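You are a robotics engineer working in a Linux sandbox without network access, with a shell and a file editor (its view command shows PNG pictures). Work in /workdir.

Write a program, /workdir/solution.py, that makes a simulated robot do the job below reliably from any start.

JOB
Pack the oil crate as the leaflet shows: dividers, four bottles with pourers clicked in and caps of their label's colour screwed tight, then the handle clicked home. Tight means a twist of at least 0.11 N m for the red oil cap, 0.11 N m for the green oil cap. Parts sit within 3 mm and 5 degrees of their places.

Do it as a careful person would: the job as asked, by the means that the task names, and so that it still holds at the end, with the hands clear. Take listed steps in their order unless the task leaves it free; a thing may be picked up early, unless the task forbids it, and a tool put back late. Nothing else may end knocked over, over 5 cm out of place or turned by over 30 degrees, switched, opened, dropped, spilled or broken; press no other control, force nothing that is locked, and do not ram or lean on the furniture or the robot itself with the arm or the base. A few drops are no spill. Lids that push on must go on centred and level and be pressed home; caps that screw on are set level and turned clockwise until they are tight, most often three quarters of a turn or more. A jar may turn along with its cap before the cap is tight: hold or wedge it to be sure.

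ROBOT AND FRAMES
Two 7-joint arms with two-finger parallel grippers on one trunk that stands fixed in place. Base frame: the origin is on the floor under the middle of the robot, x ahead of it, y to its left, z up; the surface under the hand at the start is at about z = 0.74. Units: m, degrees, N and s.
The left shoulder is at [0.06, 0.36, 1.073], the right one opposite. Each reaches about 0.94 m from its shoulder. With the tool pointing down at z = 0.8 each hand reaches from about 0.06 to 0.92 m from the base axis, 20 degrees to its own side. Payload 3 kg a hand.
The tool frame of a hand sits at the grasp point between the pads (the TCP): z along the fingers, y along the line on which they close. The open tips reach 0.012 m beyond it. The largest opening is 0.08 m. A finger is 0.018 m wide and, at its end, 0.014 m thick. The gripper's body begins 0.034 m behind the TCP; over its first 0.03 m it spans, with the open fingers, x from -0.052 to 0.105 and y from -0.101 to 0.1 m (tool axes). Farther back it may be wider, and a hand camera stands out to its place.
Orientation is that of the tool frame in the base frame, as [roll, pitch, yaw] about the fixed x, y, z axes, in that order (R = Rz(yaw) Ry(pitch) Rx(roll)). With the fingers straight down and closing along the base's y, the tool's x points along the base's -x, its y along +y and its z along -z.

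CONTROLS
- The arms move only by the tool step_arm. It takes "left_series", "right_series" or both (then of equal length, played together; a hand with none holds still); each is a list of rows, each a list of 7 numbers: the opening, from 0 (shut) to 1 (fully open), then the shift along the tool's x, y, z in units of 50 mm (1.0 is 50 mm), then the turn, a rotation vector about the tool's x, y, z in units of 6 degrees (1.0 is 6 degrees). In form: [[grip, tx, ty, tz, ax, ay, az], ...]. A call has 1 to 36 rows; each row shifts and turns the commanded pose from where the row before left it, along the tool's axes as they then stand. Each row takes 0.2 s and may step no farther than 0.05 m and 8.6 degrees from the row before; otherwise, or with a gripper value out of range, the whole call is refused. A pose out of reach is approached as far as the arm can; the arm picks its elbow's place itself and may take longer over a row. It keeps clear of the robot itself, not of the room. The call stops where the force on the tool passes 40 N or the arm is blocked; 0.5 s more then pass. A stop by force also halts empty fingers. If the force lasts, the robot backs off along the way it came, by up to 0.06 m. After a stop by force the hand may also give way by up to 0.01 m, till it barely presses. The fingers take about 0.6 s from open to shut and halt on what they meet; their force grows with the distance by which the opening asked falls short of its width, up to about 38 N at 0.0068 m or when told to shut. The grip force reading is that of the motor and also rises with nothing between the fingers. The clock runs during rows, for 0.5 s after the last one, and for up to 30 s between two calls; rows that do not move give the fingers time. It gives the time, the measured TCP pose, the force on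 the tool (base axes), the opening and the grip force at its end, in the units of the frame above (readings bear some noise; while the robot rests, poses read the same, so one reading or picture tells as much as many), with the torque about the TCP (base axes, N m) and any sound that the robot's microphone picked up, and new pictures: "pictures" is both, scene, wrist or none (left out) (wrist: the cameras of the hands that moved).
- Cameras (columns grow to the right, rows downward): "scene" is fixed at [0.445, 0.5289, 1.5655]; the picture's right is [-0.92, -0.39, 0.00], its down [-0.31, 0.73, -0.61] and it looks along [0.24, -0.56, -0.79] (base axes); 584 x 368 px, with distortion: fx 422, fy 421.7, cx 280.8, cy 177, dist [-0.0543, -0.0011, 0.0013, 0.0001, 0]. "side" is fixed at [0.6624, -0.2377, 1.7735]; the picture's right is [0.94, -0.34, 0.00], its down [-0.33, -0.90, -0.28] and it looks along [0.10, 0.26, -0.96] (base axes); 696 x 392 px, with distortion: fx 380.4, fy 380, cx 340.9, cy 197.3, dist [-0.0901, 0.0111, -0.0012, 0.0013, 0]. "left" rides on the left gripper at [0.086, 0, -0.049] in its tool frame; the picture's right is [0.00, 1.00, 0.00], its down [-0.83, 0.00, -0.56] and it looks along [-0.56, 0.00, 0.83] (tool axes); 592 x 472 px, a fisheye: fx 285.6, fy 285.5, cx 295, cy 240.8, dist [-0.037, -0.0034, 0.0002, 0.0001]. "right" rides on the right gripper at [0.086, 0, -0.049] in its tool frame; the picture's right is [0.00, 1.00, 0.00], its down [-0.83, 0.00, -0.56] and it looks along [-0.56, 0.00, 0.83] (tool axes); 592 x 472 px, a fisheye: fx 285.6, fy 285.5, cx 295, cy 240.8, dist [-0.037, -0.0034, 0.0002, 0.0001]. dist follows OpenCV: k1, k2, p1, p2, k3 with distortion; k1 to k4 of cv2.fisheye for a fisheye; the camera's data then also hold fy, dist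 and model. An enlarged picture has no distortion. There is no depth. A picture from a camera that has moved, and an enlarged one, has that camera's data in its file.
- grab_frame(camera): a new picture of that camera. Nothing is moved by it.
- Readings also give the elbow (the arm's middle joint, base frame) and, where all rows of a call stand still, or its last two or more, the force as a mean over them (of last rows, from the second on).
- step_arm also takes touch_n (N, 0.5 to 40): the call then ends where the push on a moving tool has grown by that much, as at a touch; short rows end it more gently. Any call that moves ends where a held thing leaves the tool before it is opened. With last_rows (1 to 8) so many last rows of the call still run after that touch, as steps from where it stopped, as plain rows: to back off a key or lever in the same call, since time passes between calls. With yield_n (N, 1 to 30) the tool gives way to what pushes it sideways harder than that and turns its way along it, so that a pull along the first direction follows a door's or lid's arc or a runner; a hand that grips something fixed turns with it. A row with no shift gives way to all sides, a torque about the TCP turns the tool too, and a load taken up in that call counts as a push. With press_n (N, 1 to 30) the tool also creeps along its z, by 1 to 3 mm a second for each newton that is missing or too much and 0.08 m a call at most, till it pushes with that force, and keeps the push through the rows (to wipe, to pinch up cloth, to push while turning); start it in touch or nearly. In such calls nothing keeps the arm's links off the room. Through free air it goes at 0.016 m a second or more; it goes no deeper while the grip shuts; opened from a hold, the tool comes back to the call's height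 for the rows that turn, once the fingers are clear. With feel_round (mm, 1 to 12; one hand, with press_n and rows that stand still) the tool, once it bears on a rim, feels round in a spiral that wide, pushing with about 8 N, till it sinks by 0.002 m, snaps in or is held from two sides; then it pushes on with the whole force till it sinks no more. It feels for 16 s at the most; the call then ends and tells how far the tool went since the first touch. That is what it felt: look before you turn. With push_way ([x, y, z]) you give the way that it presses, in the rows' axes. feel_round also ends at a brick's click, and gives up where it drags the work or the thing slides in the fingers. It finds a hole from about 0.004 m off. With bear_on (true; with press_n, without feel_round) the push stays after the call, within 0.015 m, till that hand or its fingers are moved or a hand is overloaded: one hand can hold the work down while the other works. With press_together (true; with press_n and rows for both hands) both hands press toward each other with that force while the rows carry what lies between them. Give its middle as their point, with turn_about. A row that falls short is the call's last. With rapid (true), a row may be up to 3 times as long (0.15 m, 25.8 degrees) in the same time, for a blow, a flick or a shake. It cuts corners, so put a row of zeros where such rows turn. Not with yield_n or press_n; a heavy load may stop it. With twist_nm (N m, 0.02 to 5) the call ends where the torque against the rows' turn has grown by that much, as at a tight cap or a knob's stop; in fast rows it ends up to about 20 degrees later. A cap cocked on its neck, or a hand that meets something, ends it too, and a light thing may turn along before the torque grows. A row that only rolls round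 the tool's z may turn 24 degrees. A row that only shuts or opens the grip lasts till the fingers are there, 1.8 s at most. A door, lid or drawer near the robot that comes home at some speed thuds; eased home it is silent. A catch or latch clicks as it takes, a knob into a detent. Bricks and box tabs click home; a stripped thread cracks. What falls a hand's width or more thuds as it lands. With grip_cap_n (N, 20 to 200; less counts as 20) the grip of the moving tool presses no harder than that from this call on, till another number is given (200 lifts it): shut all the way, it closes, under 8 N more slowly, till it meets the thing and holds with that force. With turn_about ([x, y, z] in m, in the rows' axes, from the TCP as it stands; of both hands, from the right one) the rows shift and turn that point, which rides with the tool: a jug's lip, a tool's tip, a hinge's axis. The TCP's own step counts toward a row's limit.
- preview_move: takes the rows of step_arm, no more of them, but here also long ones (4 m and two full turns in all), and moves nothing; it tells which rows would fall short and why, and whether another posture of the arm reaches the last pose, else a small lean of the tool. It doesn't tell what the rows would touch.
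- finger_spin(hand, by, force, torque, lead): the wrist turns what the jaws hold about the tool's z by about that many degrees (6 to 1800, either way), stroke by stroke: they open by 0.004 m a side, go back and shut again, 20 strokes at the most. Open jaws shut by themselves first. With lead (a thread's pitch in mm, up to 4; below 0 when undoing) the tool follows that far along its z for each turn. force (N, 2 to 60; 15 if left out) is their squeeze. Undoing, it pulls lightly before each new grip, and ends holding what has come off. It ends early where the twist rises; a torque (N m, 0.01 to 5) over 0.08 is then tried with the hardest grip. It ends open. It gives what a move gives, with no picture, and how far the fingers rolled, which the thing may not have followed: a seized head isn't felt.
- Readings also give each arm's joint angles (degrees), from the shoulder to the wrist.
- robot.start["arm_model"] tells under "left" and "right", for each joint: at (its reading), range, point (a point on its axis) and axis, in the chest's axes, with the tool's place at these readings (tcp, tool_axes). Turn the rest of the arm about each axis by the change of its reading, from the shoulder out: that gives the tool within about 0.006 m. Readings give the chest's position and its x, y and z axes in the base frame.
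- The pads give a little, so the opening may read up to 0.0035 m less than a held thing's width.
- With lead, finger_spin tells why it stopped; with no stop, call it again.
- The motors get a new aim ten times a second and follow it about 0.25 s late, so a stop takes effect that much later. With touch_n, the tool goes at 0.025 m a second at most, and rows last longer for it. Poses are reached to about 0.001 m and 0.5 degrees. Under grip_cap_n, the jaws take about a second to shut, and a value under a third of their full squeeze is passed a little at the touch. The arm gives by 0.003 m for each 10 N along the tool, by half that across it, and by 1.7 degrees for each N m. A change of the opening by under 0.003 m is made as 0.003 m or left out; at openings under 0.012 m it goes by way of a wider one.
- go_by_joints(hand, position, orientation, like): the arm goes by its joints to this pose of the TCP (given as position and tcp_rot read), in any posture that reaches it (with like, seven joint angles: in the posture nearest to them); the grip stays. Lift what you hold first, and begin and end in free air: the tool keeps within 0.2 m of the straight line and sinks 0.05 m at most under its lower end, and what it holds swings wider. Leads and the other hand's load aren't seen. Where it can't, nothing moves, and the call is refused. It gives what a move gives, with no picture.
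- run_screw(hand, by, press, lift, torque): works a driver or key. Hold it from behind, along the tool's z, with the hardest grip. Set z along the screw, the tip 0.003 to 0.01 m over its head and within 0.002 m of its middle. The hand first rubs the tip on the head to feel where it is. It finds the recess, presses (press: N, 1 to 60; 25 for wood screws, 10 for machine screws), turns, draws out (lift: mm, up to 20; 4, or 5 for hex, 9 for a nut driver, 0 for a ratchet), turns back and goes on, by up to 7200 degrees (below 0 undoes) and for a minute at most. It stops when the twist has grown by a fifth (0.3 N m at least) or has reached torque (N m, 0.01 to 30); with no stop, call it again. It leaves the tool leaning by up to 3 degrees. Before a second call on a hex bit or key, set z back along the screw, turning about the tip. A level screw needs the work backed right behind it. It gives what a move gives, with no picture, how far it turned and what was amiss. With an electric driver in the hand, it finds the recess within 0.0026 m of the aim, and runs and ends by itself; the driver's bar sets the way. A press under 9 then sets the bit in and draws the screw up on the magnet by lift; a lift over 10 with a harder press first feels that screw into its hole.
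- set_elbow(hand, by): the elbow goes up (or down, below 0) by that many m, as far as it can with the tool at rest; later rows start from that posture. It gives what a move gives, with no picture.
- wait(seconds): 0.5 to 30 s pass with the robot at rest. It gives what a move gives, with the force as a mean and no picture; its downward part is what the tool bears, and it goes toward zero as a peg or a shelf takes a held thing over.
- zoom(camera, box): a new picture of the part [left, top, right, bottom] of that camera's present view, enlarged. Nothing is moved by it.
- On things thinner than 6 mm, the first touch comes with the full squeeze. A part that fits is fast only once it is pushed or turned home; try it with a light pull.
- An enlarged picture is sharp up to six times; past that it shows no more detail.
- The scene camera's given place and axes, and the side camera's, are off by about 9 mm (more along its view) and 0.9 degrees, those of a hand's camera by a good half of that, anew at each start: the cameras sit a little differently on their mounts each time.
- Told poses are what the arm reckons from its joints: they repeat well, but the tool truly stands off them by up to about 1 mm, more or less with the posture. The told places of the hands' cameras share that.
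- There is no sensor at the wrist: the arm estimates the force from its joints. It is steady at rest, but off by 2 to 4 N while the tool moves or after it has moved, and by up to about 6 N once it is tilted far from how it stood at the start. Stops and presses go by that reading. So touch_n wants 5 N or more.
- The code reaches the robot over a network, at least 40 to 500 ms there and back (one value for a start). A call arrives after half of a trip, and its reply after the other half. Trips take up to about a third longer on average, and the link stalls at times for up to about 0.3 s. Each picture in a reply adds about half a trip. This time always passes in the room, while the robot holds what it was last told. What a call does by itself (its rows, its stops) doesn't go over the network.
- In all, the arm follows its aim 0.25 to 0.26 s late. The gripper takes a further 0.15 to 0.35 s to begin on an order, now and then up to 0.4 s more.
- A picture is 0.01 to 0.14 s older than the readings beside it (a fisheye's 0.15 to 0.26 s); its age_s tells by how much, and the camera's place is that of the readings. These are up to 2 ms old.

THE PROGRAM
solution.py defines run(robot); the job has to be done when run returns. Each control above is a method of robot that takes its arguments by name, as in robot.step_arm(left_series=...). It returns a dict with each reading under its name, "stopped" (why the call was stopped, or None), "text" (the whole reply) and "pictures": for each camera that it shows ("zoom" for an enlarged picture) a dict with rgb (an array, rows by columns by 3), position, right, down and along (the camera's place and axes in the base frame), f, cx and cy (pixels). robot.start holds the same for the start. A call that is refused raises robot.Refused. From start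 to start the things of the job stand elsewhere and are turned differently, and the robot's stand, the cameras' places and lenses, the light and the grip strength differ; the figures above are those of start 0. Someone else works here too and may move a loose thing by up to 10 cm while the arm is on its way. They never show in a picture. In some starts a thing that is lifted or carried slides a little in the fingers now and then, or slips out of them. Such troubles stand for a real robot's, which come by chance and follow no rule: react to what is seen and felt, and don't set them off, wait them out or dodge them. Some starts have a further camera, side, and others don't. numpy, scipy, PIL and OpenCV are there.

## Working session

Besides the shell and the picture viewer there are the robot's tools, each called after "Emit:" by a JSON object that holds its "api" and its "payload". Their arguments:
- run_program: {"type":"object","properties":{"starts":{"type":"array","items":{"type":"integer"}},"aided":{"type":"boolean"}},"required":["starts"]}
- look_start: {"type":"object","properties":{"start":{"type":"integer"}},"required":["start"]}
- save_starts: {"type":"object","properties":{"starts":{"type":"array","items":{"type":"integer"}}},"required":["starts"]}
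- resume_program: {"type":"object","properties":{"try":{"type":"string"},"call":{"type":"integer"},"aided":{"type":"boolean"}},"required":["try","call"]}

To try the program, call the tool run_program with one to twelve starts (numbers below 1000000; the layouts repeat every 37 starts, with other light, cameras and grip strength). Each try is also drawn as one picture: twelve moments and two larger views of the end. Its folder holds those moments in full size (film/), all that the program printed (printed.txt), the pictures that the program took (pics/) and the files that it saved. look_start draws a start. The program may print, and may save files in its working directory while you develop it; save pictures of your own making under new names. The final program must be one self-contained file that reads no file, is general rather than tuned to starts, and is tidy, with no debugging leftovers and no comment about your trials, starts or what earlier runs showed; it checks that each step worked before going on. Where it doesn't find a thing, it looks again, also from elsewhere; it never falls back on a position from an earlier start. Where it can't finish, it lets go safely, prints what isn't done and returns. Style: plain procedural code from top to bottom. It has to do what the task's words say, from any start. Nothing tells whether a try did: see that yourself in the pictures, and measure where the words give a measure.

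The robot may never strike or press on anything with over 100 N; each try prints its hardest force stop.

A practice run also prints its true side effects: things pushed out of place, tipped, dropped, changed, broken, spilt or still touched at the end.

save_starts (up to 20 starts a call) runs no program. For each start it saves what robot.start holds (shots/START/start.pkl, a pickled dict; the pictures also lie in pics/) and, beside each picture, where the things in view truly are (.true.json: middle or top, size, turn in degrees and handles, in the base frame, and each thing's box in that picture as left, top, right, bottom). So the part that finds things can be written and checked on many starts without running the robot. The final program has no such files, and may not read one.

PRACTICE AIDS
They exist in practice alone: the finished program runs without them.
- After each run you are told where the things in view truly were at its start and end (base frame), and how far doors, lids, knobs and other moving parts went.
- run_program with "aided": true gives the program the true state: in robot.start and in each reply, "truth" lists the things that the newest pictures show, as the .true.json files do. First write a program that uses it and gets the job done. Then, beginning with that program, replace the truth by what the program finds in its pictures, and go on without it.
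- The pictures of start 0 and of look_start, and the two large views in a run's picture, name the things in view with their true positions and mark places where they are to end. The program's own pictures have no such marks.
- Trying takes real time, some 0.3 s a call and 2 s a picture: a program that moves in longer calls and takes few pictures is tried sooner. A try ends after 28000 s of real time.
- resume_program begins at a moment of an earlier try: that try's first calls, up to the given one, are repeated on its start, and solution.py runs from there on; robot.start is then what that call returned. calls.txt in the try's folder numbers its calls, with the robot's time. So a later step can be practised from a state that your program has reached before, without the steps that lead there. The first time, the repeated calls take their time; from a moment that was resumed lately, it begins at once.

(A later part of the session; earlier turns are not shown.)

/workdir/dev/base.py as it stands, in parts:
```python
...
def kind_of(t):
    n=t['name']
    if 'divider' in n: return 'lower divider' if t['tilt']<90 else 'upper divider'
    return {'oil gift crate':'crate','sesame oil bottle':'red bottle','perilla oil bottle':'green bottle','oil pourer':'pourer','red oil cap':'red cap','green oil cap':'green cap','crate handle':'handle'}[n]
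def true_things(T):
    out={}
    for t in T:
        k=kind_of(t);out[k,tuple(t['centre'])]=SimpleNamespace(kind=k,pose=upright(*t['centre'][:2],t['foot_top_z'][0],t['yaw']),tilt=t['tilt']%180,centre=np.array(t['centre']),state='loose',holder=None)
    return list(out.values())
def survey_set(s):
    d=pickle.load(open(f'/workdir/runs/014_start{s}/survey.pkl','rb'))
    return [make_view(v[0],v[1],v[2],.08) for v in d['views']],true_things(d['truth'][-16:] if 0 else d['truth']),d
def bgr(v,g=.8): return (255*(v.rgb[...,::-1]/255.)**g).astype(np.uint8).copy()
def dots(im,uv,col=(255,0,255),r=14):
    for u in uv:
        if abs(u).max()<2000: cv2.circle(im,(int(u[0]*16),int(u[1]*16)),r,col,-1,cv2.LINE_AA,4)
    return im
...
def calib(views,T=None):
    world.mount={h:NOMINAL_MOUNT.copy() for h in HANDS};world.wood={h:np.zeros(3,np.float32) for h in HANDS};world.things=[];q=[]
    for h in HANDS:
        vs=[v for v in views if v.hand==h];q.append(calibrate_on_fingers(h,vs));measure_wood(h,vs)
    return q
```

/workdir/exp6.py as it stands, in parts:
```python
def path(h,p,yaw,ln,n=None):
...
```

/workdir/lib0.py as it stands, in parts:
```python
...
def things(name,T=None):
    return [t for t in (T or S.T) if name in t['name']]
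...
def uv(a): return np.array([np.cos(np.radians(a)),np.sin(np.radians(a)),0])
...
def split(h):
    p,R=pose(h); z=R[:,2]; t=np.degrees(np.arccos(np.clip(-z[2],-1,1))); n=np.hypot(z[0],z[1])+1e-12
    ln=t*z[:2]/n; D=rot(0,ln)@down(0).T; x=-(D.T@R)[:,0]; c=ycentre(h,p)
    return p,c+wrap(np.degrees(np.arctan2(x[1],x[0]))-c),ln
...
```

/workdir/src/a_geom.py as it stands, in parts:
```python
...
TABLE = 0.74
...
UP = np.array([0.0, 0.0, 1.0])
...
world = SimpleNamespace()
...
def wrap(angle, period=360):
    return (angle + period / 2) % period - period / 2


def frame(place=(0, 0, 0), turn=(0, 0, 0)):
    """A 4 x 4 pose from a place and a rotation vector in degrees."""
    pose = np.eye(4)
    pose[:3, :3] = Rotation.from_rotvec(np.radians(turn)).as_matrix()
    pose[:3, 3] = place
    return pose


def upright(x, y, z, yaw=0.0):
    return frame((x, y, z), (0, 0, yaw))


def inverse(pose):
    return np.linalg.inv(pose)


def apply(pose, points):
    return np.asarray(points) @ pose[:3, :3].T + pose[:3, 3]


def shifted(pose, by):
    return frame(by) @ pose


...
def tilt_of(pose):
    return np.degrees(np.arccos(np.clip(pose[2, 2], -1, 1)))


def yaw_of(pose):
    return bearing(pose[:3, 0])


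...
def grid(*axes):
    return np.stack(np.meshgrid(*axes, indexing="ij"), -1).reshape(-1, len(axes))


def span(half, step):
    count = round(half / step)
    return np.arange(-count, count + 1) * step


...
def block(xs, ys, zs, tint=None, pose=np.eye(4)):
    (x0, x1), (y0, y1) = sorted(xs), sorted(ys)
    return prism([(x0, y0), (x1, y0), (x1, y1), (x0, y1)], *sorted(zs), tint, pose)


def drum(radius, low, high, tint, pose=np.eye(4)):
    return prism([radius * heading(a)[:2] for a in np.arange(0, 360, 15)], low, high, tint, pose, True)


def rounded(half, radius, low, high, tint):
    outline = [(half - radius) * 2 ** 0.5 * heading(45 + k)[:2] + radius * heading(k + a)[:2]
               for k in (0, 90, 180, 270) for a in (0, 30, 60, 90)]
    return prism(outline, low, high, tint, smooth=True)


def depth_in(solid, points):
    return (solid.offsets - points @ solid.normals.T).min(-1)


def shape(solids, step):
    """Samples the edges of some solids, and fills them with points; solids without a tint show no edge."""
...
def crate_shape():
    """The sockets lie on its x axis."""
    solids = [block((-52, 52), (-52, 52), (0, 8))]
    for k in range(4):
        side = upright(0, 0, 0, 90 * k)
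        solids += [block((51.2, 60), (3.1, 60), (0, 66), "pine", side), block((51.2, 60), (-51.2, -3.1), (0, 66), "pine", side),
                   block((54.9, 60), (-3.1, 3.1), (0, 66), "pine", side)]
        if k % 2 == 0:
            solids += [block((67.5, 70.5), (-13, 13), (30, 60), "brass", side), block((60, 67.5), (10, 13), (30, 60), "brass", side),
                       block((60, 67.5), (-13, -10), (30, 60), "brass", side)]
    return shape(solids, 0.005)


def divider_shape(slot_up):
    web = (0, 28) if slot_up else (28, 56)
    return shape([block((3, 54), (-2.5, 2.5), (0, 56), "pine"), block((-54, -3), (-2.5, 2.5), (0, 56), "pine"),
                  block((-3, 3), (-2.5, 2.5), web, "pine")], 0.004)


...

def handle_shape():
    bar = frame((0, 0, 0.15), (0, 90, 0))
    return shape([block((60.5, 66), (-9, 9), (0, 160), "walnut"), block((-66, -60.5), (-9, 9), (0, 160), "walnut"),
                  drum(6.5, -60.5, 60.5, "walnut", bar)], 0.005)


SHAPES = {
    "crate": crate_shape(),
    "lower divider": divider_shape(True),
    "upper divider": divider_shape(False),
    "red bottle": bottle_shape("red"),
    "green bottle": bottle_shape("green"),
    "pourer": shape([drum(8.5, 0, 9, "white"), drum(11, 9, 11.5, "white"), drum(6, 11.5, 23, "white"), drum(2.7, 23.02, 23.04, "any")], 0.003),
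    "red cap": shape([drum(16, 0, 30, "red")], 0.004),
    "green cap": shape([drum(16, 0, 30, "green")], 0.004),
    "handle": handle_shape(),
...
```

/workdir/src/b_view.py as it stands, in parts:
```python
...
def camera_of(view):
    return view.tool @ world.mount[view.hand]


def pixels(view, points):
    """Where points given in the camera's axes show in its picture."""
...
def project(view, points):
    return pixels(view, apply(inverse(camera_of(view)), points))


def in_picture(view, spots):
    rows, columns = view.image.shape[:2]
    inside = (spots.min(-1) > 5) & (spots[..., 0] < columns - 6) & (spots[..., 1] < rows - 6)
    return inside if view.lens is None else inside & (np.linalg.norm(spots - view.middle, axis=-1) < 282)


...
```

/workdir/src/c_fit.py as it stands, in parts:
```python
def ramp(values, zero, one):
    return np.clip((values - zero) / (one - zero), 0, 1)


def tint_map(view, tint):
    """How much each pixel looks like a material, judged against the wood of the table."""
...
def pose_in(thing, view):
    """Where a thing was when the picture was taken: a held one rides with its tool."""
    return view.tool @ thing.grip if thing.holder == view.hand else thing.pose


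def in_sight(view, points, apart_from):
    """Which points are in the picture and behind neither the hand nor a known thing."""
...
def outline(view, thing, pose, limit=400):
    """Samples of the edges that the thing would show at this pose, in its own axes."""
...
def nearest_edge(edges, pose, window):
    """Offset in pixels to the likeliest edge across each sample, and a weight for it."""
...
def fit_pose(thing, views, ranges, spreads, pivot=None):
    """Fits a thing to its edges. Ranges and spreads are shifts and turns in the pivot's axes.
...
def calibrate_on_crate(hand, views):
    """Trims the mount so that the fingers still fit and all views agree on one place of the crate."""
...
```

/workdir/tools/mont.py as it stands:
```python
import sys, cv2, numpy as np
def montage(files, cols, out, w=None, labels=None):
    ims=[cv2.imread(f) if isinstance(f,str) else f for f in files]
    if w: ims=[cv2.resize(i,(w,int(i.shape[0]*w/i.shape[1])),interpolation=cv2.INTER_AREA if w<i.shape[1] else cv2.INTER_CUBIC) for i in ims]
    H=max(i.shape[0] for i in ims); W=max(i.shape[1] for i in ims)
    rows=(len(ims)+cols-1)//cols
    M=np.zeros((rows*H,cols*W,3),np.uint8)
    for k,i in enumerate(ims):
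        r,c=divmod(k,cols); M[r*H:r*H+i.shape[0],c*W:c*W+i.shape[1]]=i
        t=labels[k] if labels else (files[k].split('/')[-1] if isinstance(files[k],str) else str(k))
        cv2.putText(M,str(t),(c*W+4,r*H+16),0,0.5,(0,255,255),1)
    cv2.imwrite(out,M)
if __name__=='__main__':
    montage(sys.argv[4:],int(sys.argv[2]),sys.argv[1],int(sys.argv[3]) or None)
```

View /workdir/view/f.png

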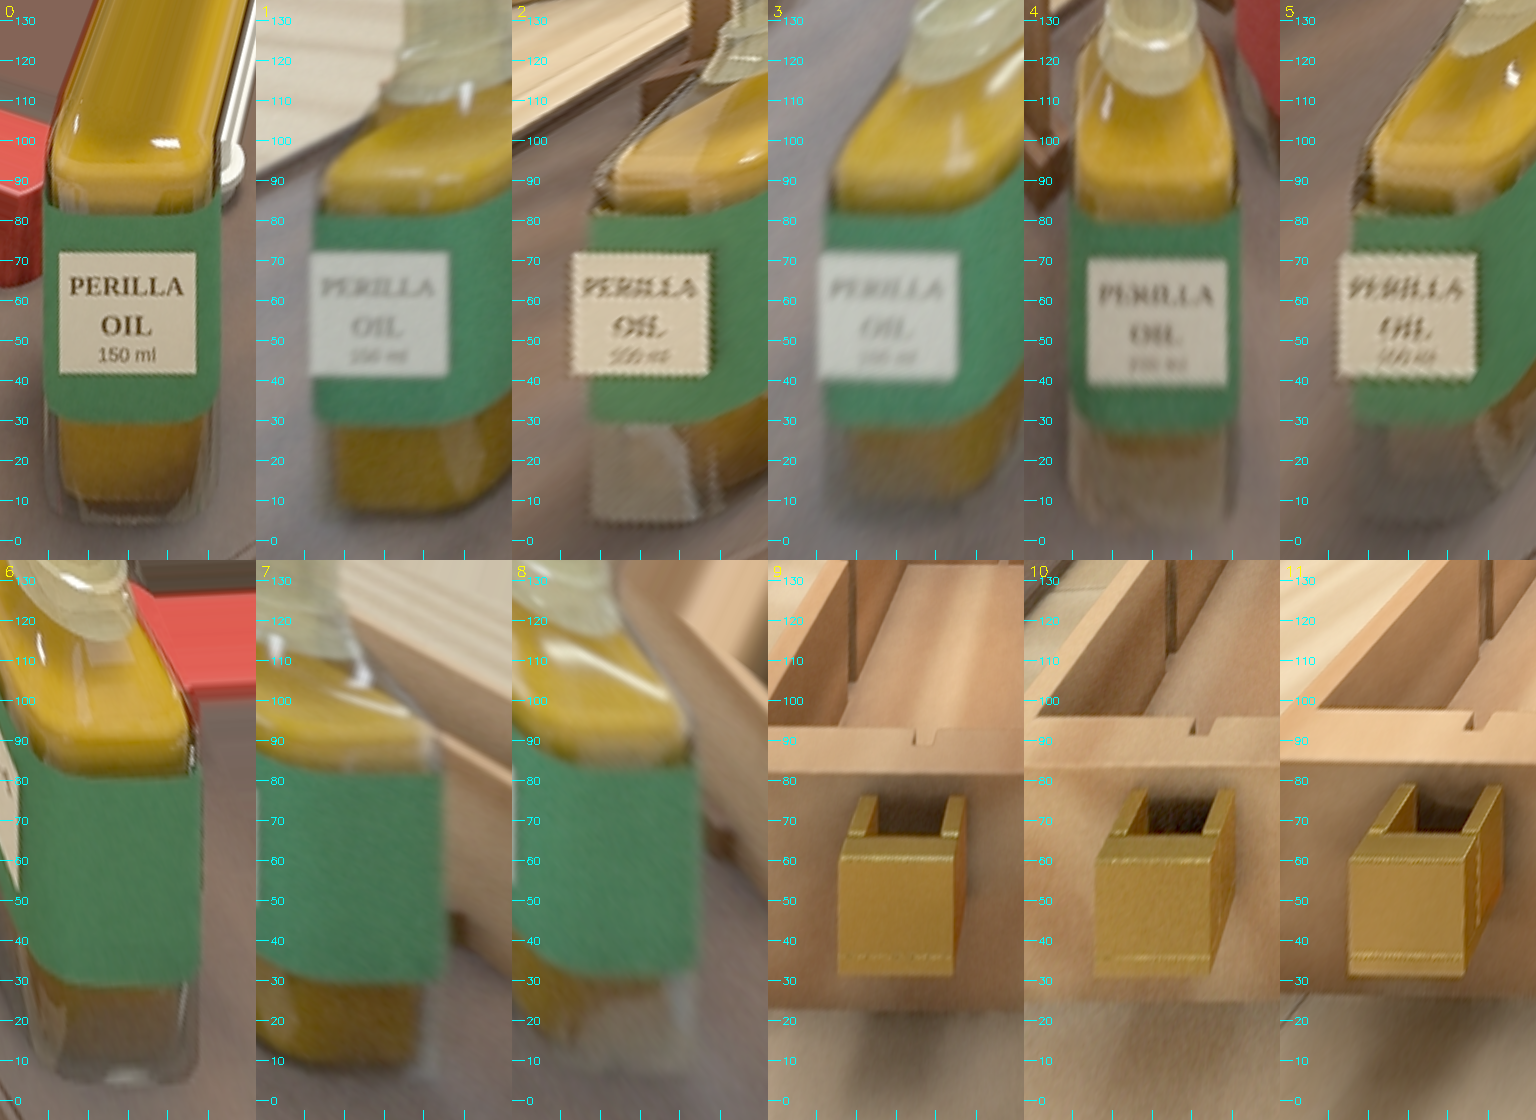

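```bash
cd /workdir/src; python3 - <<'E'
s=open('a_geom.py').read()
a=s.index('def divider_shape');b=s.index('def handle_shape')
s=s[:a]+'''def divider_shape():
    """The slot opens toward its z axis."""
    return shape([block((3, 54), (-2.5, 2.5), (0, 56), "pine"), block((-54, -3), (-2.5, 2.5), (0, 56), "pine"),
                  block((-3, 3), (-2.5, 2.5), (0, 28), "pine")], 0.004)


def bottle_shape(colour):
    """The white labels face along its y axis."""
    labels = [block((-17, 17), (side * 23.2, side * 23.3), (40.5, 70.5), "paper") for side in (1, -1)]
    return shape([rounded(22.5, 8, 0, 98, None), drum(15, 98, 112, None), drum(13, 112, 128, "glass"),
                  rounded(23, 8, 28, 80, colour)] + labels, 0.004)


'''+s[b:]
s=s.replace('''    "lower divider": divider_shape(True),
    "upper divider": divider_shape(False),
''','''    "divider": divider_shape(),
''')
s=s.replace('''block((67.5, 70.5), (-13, 13), (30, 60), "brass", side), block((60, 67.5), (10, 13), (30, 60), "brass", side),
                       block((60, 67.5), (-13, -10), (30, 60), "brass", side)]''','''block((67, 70.5), (-14.3, 14.3), (31, 60), "brass", side), block((60, 67), (10.3, 14.3), (31, 60), "brass", side),
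                       block((60, 67), (-14.3, -10.3), (31, 60), "brass", side)]''')
s=s.replace('drum(8.5, 0, 9, "white")','drum(7.7, 0, 9, "white")')
open('a_geom.py','w').write(s)
E
cat > d_find.py <<'E'


# ---------------------------------------------------------------- finding things

CELL = 0.002
AREA = ((0.38, 1.08), (-0.78, 0.62))

# For each kind, the ways it can rest: its turn, the period of its yaw, and (height, tint) of telling cuts through it.
RESTS = {
    "crate": [((0, 0, 0), 180, [(0.057, "pine"), (0.05, "brass")])],
    "red bottle": [((0, 0, 0), 180, [(0.124, "glass"), (0.045, "red")])],
    "green bottle": [((0, 0, 0), 180, [(0.124, "glass"), (0.045, "green")])],
    "handle": [((0, 0, 0), 180, [(0.15, "walnut"), (0.11, "walnut"), (0.06, "walnut")]),
               ((90, 0, 0), 360, [(0.009, "walnut")])],
    "divider": [((0, 0, 0), 180, [(0.052, "pine"), (0.035, "pine")]), ((180, 0, 0), 180, [(0.052, "pine"), (0.035, "pine")]),
                ((90, 0, 0), 360, [(0.003, "pine")])],
    "red cap": [((0, 0, 0), 0, [(0.026, "red")]), ((0, 90, 0), 360, [(0.016, "red")])],
    "green cap": [((0, 0, 0), 0, [(0.026, "green")]), ((0, 90, 0), 360, [(0.016, "green")])],
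    "pourer": [((0, 0, 0), 0, [(0.0105, "white")]), ((0, 112, 0), 360, [(0.0105, "white")]), ((0, 70, 0), 360, [(0.0105, "white")])],
}
COUNTS = {"crate": 1, "red bottle": 2, "green bottle": 2, "handle": 1, "divider": 2, "red cap": 2, "green cap": 2, "pourer": 4}
GOOD_FIT = {"crate": 0.4, "red bottle": 0.35, "green bottle": 0.35, "handle": 0.4, "divider": 0.45, "red cap": 0.6, "green cap": 0.6, "pourer": 0.55}


def new_thing(kind, pose):
    return SimpleNamespace(kind=kind, pose=pose, holder=None, grip=None, packed=False)


def middle_of(thing):
    return apply(thing.pose, SHAPES[thing.kind].middle)


def cloud_of(thing):
    return apply(thing.pose, SHAPES[thing.kind].cloud)


def resting(kind, turn):
    """The pose of a kind that rests on z = 0 with this turn, its middle over the origin."""
    pose = frame(turn=turn)
    middle = apply(pose, SHAPES[kind].middle)
    return shifted(pose, (-middle[0], -middle[1], -apply(pose, SHAPES[kind].cloud)[:, 2].min()))


def cells_of(area):
    xs, ys = [np.arange(low, high, CELL) for low, high in area]
    return grid(xs, ys, [0.0]).reshape(len(xs), len(ys), 3)


def layer(views, cells, tint, height):
    """The mean likeness to a tint over the views in a level cut through the room, and the weight of those views."""
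    total, weights = np.zeros(cells.shape[:2], np.float32), np.zeros(cells.shape[:2], np.float32)
    coarse = cells[::4, ::4] + height * UP

    def spread_out(values):
        to_fine = np.array([[0.25, 0, 0], [0, 0.25, 0]])
        return cv2.warpAffine(values.astype(np.float32), to_fine, total.shape[::-1], flags=cv2.INTER_LINEAR | cv2.WARP_INVERSE_MAP,
                              borderMode=cv2.BORDER_REPLICATE)

    for view in views:
        rays = apply(inverse(view.tool), coarse) - world.mount[view.hand][:3, 3]
        spots = project(view, coarse)
        clear = in_picture(view, spots) & (rays[..., 2] > -0.85 * rays[..., 0])
        weight = spread_out(clear / (1 + (np.linalg.norm(rays, axis=-1) / 0.4) ** 4))
        total += weight * cv2.remap(tint_map(view, tint), spread_out(spots), None, cv2.INTER_LINEAR)
        weights += weight
    return total / (weights + 0.1), weights


def stencil(kind, pose, height, tint):
    """A kernel that favours the tint in a cut through the thing, and disfavours it round about."""
    model = SHAPES[kind]
    reach = span(np.linalg.norm(model.high - model.low) / 2 + 0.016, CELL)
    points = apply(inverse(pose), grid(reach, reach, [height]))
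    inside, solid = np.zeros(len(points), bool), np.zeros(len(points), bool)
    for part in model.solids:
        within = depth_in(part, points) > 0
        solid |= within
        inside |= within & (part.tint == tint)
    inside, solid = [mask.reshape(len(reach), -1).astype(np.uint8) for mask in (inside, solid)]
    if kind == "crate":
        solid = cv2.morphologyEx(solid, cv2.MORPH_CLOSE, np.ones((55, 55), np.uint8), borderValue=0)
    distance = cv2.distanceTransform(1 - solid, cv2.DIST_L2, 3) * CELL
    around = (distance > 0.005) & (distance < 0.014)
    return (inside / inside.sum() - 0.8 * around / around.sum()).astype(np.float32)


def guesses(kind, views, area, limit):
    """Likely poses of a kind, grouped by place, best first."""
    cells = cells_of(area)
    maps = []
    for turn, period, cuts in RESTS[kind]:
        rest = resting(kind, turn)
        layers = [(layer(views, cells, tint, TABLE + 0.003 + height)[0], stencil(kind, rest, height, tint)) for height, tint in cuts]
        yaws = np.arange(0, period, 6 if kind in ("crate", "divider", "handle") else 30) if period else [0]
        best, best_yaw = np.full(cells.shape[:2], -1.0), np.zeros(cells.shape[:2])
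        for yaw in yaws:
            score = 0
            for likeness, kernel in layers:
                spin = cv2.getRotationMatrix2D(((len(kernel) - 1) / 2,) * 2, float(yaw), 1)
                score = score + np.log(np.maximum(cv2.filter2D(likeness, -1, cv2.warpAffine(kernel, spin, kernel.shape)), 0) + 0.05)
            score = np.exp(score / len(layers)) - 0.05
            best_yaw[score > best] = yaw
            best = np.maximum(best, score)
        maps.append((rest, best, best_yaw))
    overall = np.max([best for _, best, _ in maps], axis=0)
    for _ in range(limit):
        top = np.unravel_index(overall.argmax(), overall.shape)
        if overall[top] < 0.08:
            return
        near = np.linalg.norm(cells - cells[top], axis=2) < (0.03 if kind in ("crate", "handle", "divider") else 0.016)
        poses = []
        for rest, best, best_yaw in maps:
            peak = np.unravel_index((best * near).argmax(), near.shape)
            if best[peak] > 0.6 * overall[top]:
                poses.append(upright(*cells[peak][:2], TABLE + 0.003, best_yaw[peak]) @ rest)
        overall[near] = 0
        yield poses


def is_round(thing):
    return thing.kind.endswith(("cap", "pourer"))


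def nearest_views(thing, views, count):
    points = cloud_of(thing)[::7]
    merit = [in_sight(view, points, thing).mean() * view.focal[0] / np.linalg.norm(camera_of(view)[:3, 3] - middle_of(thing))
             for view in views]
    return [views[k] for k in np.argsort(merit)[::-1][:count] if merit[k] > 0.3 * max(merit)]


def fit_resting(thing, views, shift, turn, rise=0.002):
    """Fits a thing that rests on a level surface; returns its pose and the quality of the fit."""
    turn = 0 if is_round(thing) and tilt_of(thing.pose) % 170 < 10 else turn
    pose, quality, count = fit_pose(thing, views, (shift, shift, 0, 0, 0, turn), (0.005, 0.005, rise, 0, 0, turn))
    return pose, quality * min(1, count / 30)


def overlaps(thing, other):
    return (depth_in(SHAPES[other.kind].hull, apply(inverse(other.pose), cloud_of(thing))) > 0.001).mean() > 0.25


def judge(kind, poses, views):
    """Fits each guess at one place, and returns the best as a thing with the quality of its fit."""
    if "bottle" in kind:
        poses = [poses[0] @ upright(0, 0, 0, yaw) for yaw in (0, 45, 90, 135)]
    elif kind != "crate":
        poses = poses + [frame(apply(pose, SHAPES[kind].middle), (0, 0, 180)) @ shifted(pose, -apply(pose, SHAPES[kind].middle))
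                         for pose in poses if 10 < tilt_of(pose) < 170]
    best, best_quality = None, -1
    for pose in poses:
        thing = new_thing(kind, pose)
        if any(overlaps(thing, other) for other in world.things):
            continue
        turn = 8 if kind in ("crate", "divider", "handle") else 25
        thing.pose, quality = fit_resting(thing, nearest_views(thing, views, 4), 0.008, turn)
        if quality > best_quality:
            best, best_quality = thing, quality + 0.04 * (tilt_of(pose) < 10 and is_round(thing))
    return best, best_quality


def find_missing(views, area=AREA):
    """Looks in the views for all the things that aren't known, and adds those found."""
    for kind, count in COUNTS.items():
        wanted = count - sum(thing.kind == kind for thing in world.things)
        if wanted <= 0:
            continue
        for poses in guesses(kind, views, area, 2 * wanted + 5):
            thing, quality = judge(kind, poses, views)
            if quality > GOOD_FIT[kind]:
                world.things.append(thing)
                wanted -= 1
            if wanted == 0:
                break
E
cd ../dev; python3 - <<'E'
s=open('base.py').read()
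s=s.replace("return 'lower divider' if t['tilt']<90 else 'upper divider'","return 'divider'")
s=s.replace("tilt=t['tilt']%180,","tilt=t['tilt'],packed=False,")
s=s.replace("    return list(out.values())","""        if k=='divider' and t['tilt']>170: o=out[k,tuple(t['centre'])];o.pose=o.pose@resting(k,(180,0,0))
    return list(out.values())""")
open('base.py','w').write(s)
E
cat > t2.py <<'E'
from base import *
import base
oj=judge
def judge(kind,poses,views):
    t,q=oj(kind,poses,views);LOG.append((kind,q,t));return t,q
base.judge=judge
for s in map(int,sys.argv[1:]):
    views,T,d=survey_set(s);q=calib(views);t0=time.time();LOG=[];find_missing(views);msg=[]
    for t in T:
        c=[f for f in world.things if f.kind==t.kind];f=min(c,key=lambda f:np.linalg.norm(middle_of(f)-t.centre)) if c else None
        if f is None: msg.append('MISS '+t.kind);continue
        e=(middle_of(f)-t.centre)*1e3;dy=0 if is_round(t) else wrap(yaw_of(f.pose)-yaw_of(t.pose),180)
        if abs(e).max()>2.5 or abs(dy)>3 or abs(tilt_of(f.pose)-t.tilt)>5: msg.append('%s %s %.1f tilt %d/%d'%(t.kind,e.round(1),dy,tilt_of(f.pose),t.tilt))
    print(s,'%.0fs'%(time.time()-t0),' '.join('%s%.2f'%(k[0]+k.split()[-1][:2],q) for k,q,_ in LOG),msg)
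E
(python3 t2.py 0 1 2 3 4 6 & python3 t2.py 7 8 9 10 11 12; wait)
```

```text
0 43s ccr0.73 rbo0.47 rbo0.43 gbo0.45 gbo0.41 hha0.66 ddi0.81 ddi0.44 ddi-1.00 ddi0.80 rca1.01 rca1.02 gca1.01 gca0.95 ppo0.91 ppo0.88 ppo0.88 ppo0.91 []
1 38s ccr0.54 rbo0.41 rbo0.40 gbo0.44 gbo0.35 gbo-1.00 gbo-1.00 gbo-1.00 gbo0.35 gbo-1.00 gbo-1.00 gbo-1.00 hha0.66 ddi0.68 ddi0.62 rca0.85 rca0.98 gca0.95 gca0.85 ppo0.72 ppo0.86 ppo0.77 ppo0.86 ['divider [ 1.9  1.6 -3.5] 0.0 tilt 0/0', 'divider [ 3.1  1.1 -3.6] 0.3 tilt 180/180', 'red bottle [ 0.8  1.4 -3. ] -0.4 tilt 0/0', 'green bottle [   9.9 -358.9   -1.2] 14.2 tilt 0/0', 'pourer [-0.6  1.2 -3.2] 0.0 tilt 0/0', 'red cap [-0.5  0.7 -3.2] 0.0 tilt 0/0', 'pourer [-0.2  0.9 -3.3] 0.0 tilt 0/0', 'green cap [-0.3  1.6 -3.9] 0.0 tilt 0/0']
2 32s ccr0.76 rbo0.46 rbo0.40 gbo0.42 gbo0.31 gbo-1.00 gbo-1.00 gbo-1.00 gbo-1.00 gbo-1.00 gbo-1.00 gbo0.31 hha0.65 ddi0.79 ddi0.78 rca0.93 rca0.76 gca0.90 gca0.92 ppo0.79 ppo0.81 ppo0.80 ppo0.47 ppo0.75 ['red bottle [ 0.1  0.4 -2.7] 4.2 tilt 0/0', 'green bottle [  44.1 -382.1   -1.5] -37.4 tilt 0/0', 'green cap [ 0.4 -0.3 -2.5] 0.0 tilt 0/0']
3 34s ccr0.76 rbo0.42 rbo0.41 gbo0.42 gbo0.37 hha0.66 ddi0.74 ddi0.80 rca0.87 rca1.01 gca1.01 gca0.99 ppo0.82 ppo0.85 ppo0.86 ppo0.84 ['pourer [0.1 0.4 3.1] 0.0 tilt 0/0']
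4 31s ccr0.77 rbo0.48 rbo0.37 gbo0.40 gbo0.45 hha0.66 ddi0.77 ddi0.78 rca1.04 rca1.02 gca0.94 gca1.01 ppo0.79 ppo0.82 ppo0.89 ppo0.42 ppo0.47 ppo0.84 []
6 26s ccr0.69 rbo0.41 rbo0.44 gbo0.44 gbo0.38 hha0.60 ddi0.74 ddi0.65 rca0.85 rca0.98 gca0.92 gca0.77 ppo0.78 ppo0.73 ppo0.60 ppo0.81 ['crate [-0.6 -0.1 -3.2] -0.2 tilt 0/0', 'red bottle [-1.5 -1.6 -3.3] -2.4 tilt 0/0', 'pourer [-1.8 -3.2 -0.8] 0.0 tilt 0/0', 'red cap [-2.1  0.2 -3.3] 0.0 tilt 0/0', 'pourer [-1.9 -0.7  3.3] 0.0 tilt 70/112', 'pourer [-1.  -1.4 -2.9] 0.0 tilt 0/0', 'green cap [-2.5 -0.5 -2.8] 0.0 tilt 0/0']
7 31s ccr0.74 rbo0.39 rbo0.40 gbo0.46 gbo0.35 hha0.66 ddi0.67 ddi0.80 rca0.99 rca0.94 gca0.96 gca1.01 ppo0.80 ppo0.86 ppo0.84 ppo0.88 ['red bottle [-1.2 -0.2 -2.8] -0.2 tilt 0/0', 'pourer [-1.2  0.   4.2] 0.0 tilt 0/0', 'red cap [-2.1  0.3 -3. ] 0.0 tilt 0/0']
8 29s ccr0.67 rbo0.41 rbo0.48 gbo0.49 gbo0.46 hha0.65 ddi0.79 ddi0.70 rca0.90 rca0.81 gca0.91 gca0.83 ppo0.85 ppo0.90 ppo0.77 ppo0.79 []
9 36s ccr0.75 rbo0.50 rbo0.41 gbo0.44 gbo0.49 hha0.64 ddi0.73 ddi-1.00 ddi0.72 rca1.02 rca1.01 gca1.04 gca0.98 ppo0.87 ppo0.84 ppo0.83 ppo0.89 []
10 35s ccr0.76 rbo0.37 rbo0.42 gbo0.39 gbo0.37 hha0.75 ddi0.77 ddi0.73 rca0.95 rca1.01 gca0.99 gca0.97 ppo0.93 ppo0.73 ppo0.93 ppo0.86 ['red cap [-0.9 -1.6 -2.6] 0.0 tilt 0/0']
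11 43s ccr0.76 rbo0.46 rbo0.40 gbo0.40 gbo0.42 hha0.68 ddi0.17 ddi0.21 ddi0.73 ddi0.21 ddi0.20 ddi-1.00 ddi0.73 rca0.80 rca0.97 gca1.00 gca1.01 ppo0.83 ppo0.86 ppo0.89 ppo0.89 ['divider [ 1.3 -0.2 -3.7] 0.2 tilt 180/180', 'red bottle [ 0.1  0.2 -1. ] 3.2 tilt 0/0', 'green bottle [ 0.6  0.  -2.2] 4.6 tilt 0/0', 'red cap [-1.3 -1.2 -2.7] 0.0 tilt 0/0']
12 41s ccr0.57 rbo0.31 rbo0.37 rbo0.31 rbo0.31 rbo0.30 rbo0.27 rbo-1.00 rbo0.31 rbo0.25 gbo0.37 gbo0.31 gbo-1.00 gbo-1.00 gbo-1.00 gbo-1.00 gbo-1.00 gbo0.20 gbo0.32 hha0.56 ddi0.62 ddi0.67 rca0.79 rca0.91 gca1.01 gca0.83 ppo0.71 ppo0.74 ppo0.84 ppo0.84 ['crate [-0.4 -0.5 -2.5] -0.0 tilt 0/0', 'divider [ 3.   1.3 -5.2] -0.0 tilt 0/0', 'divider [ 4.  -0.  -4.4] 0.4 tilt 179/180', 'red bottle [  12.7 -618.9   -1.9] -79.7 tilt 0/0', 'green bottle [  19.6 -342.9   -2. ] -25.1 tilt 0/0', 'green bottle [ 1.6  3.1 -2. ] 0.9 tilt 0/0', 'pourer [-0.5  0.3 -3.3] 0.0 tilt 0/0', 'red cap [ 0.3  2.8 -1.5] 0.0 tilt 0/0', 'pourer [-0.  -0.5 -2.5] 0.0 tilt 0/0', 'green cap [-0.3  1.4 -5.2] 0.0 tilt 0/0', 'green cap [-0.6 -0.2 -2.6] 0.0 tilt 0/0', 'handle [ 2.6  0.9 -0.8] -0.3 tilt 0/0']
```

```bash
cd /workdir/dev; cat >> base.py <<'E'
def overlay(v,t,size=None,out=300):
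    pose=pose_in(t,v);e=outline(v,t,pose);rel=inverse(camera_of(v))@pose
    if len(e.points)<3: return np.zeros((out,out,3),np.uint8)
    off,w,n=nearest_edge(e,rel,1.5);uv=pixels(v,apply(rel,e.points));good=w*ramp(abs(off),2,1)
    c=(uv.min(0)+uv.max(0))/2;h=size or np.ptp(uv,axis=0).max()/2+12;k=out/2/h
    im=cv2.warpAffine(bgr(v),np.array([[k,0,out/2-k*c[0]],[0,k,out/2-k*c[1]]]),(out,out),flags=cv2.INTER_CUBIC);u=(uv-c)*k+out/2
    dots(im,u[good>.5],(255,255,0));dots(im,u[good<=.5],(255,0,255));return im
def full_calib(views):
    q=calib(views);c=[judge('crate',p,views) for p in guesses('crate',views,AREA,1)][0][0];world.crate=c;world.things=[c]
    for h in HANDS: calibrate_on_crate(h,[v for v in views if v.hand==h])
    c.pose,_=fit_resting(c,nearest_views(c,views,4),0,2)
E
cat > /tmp/v.py <<'E'
import sys;sys.path.insert(0,'/workdir/dev')
from base import *
ims=[]
for s in [2,12]:
    views,T,d=survey_set(s);full_calib(views);world.things=T
    for t in [t for t in T if 'bottle' in t.kind][1:3]:
        vs=nearest_views(t,views,5);t.pose,q=fit_resting(t,vs,.003,3);print(q);ims+=[overlay(v,t,out=360) for v in vs]
montage(ims,5,'/workdir/view/f.png')
E
python3 /tmp/v.py
```

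```text
0.4544878603969586
0.3732844681491712
0.3899455888864948
0.44398196943924
```

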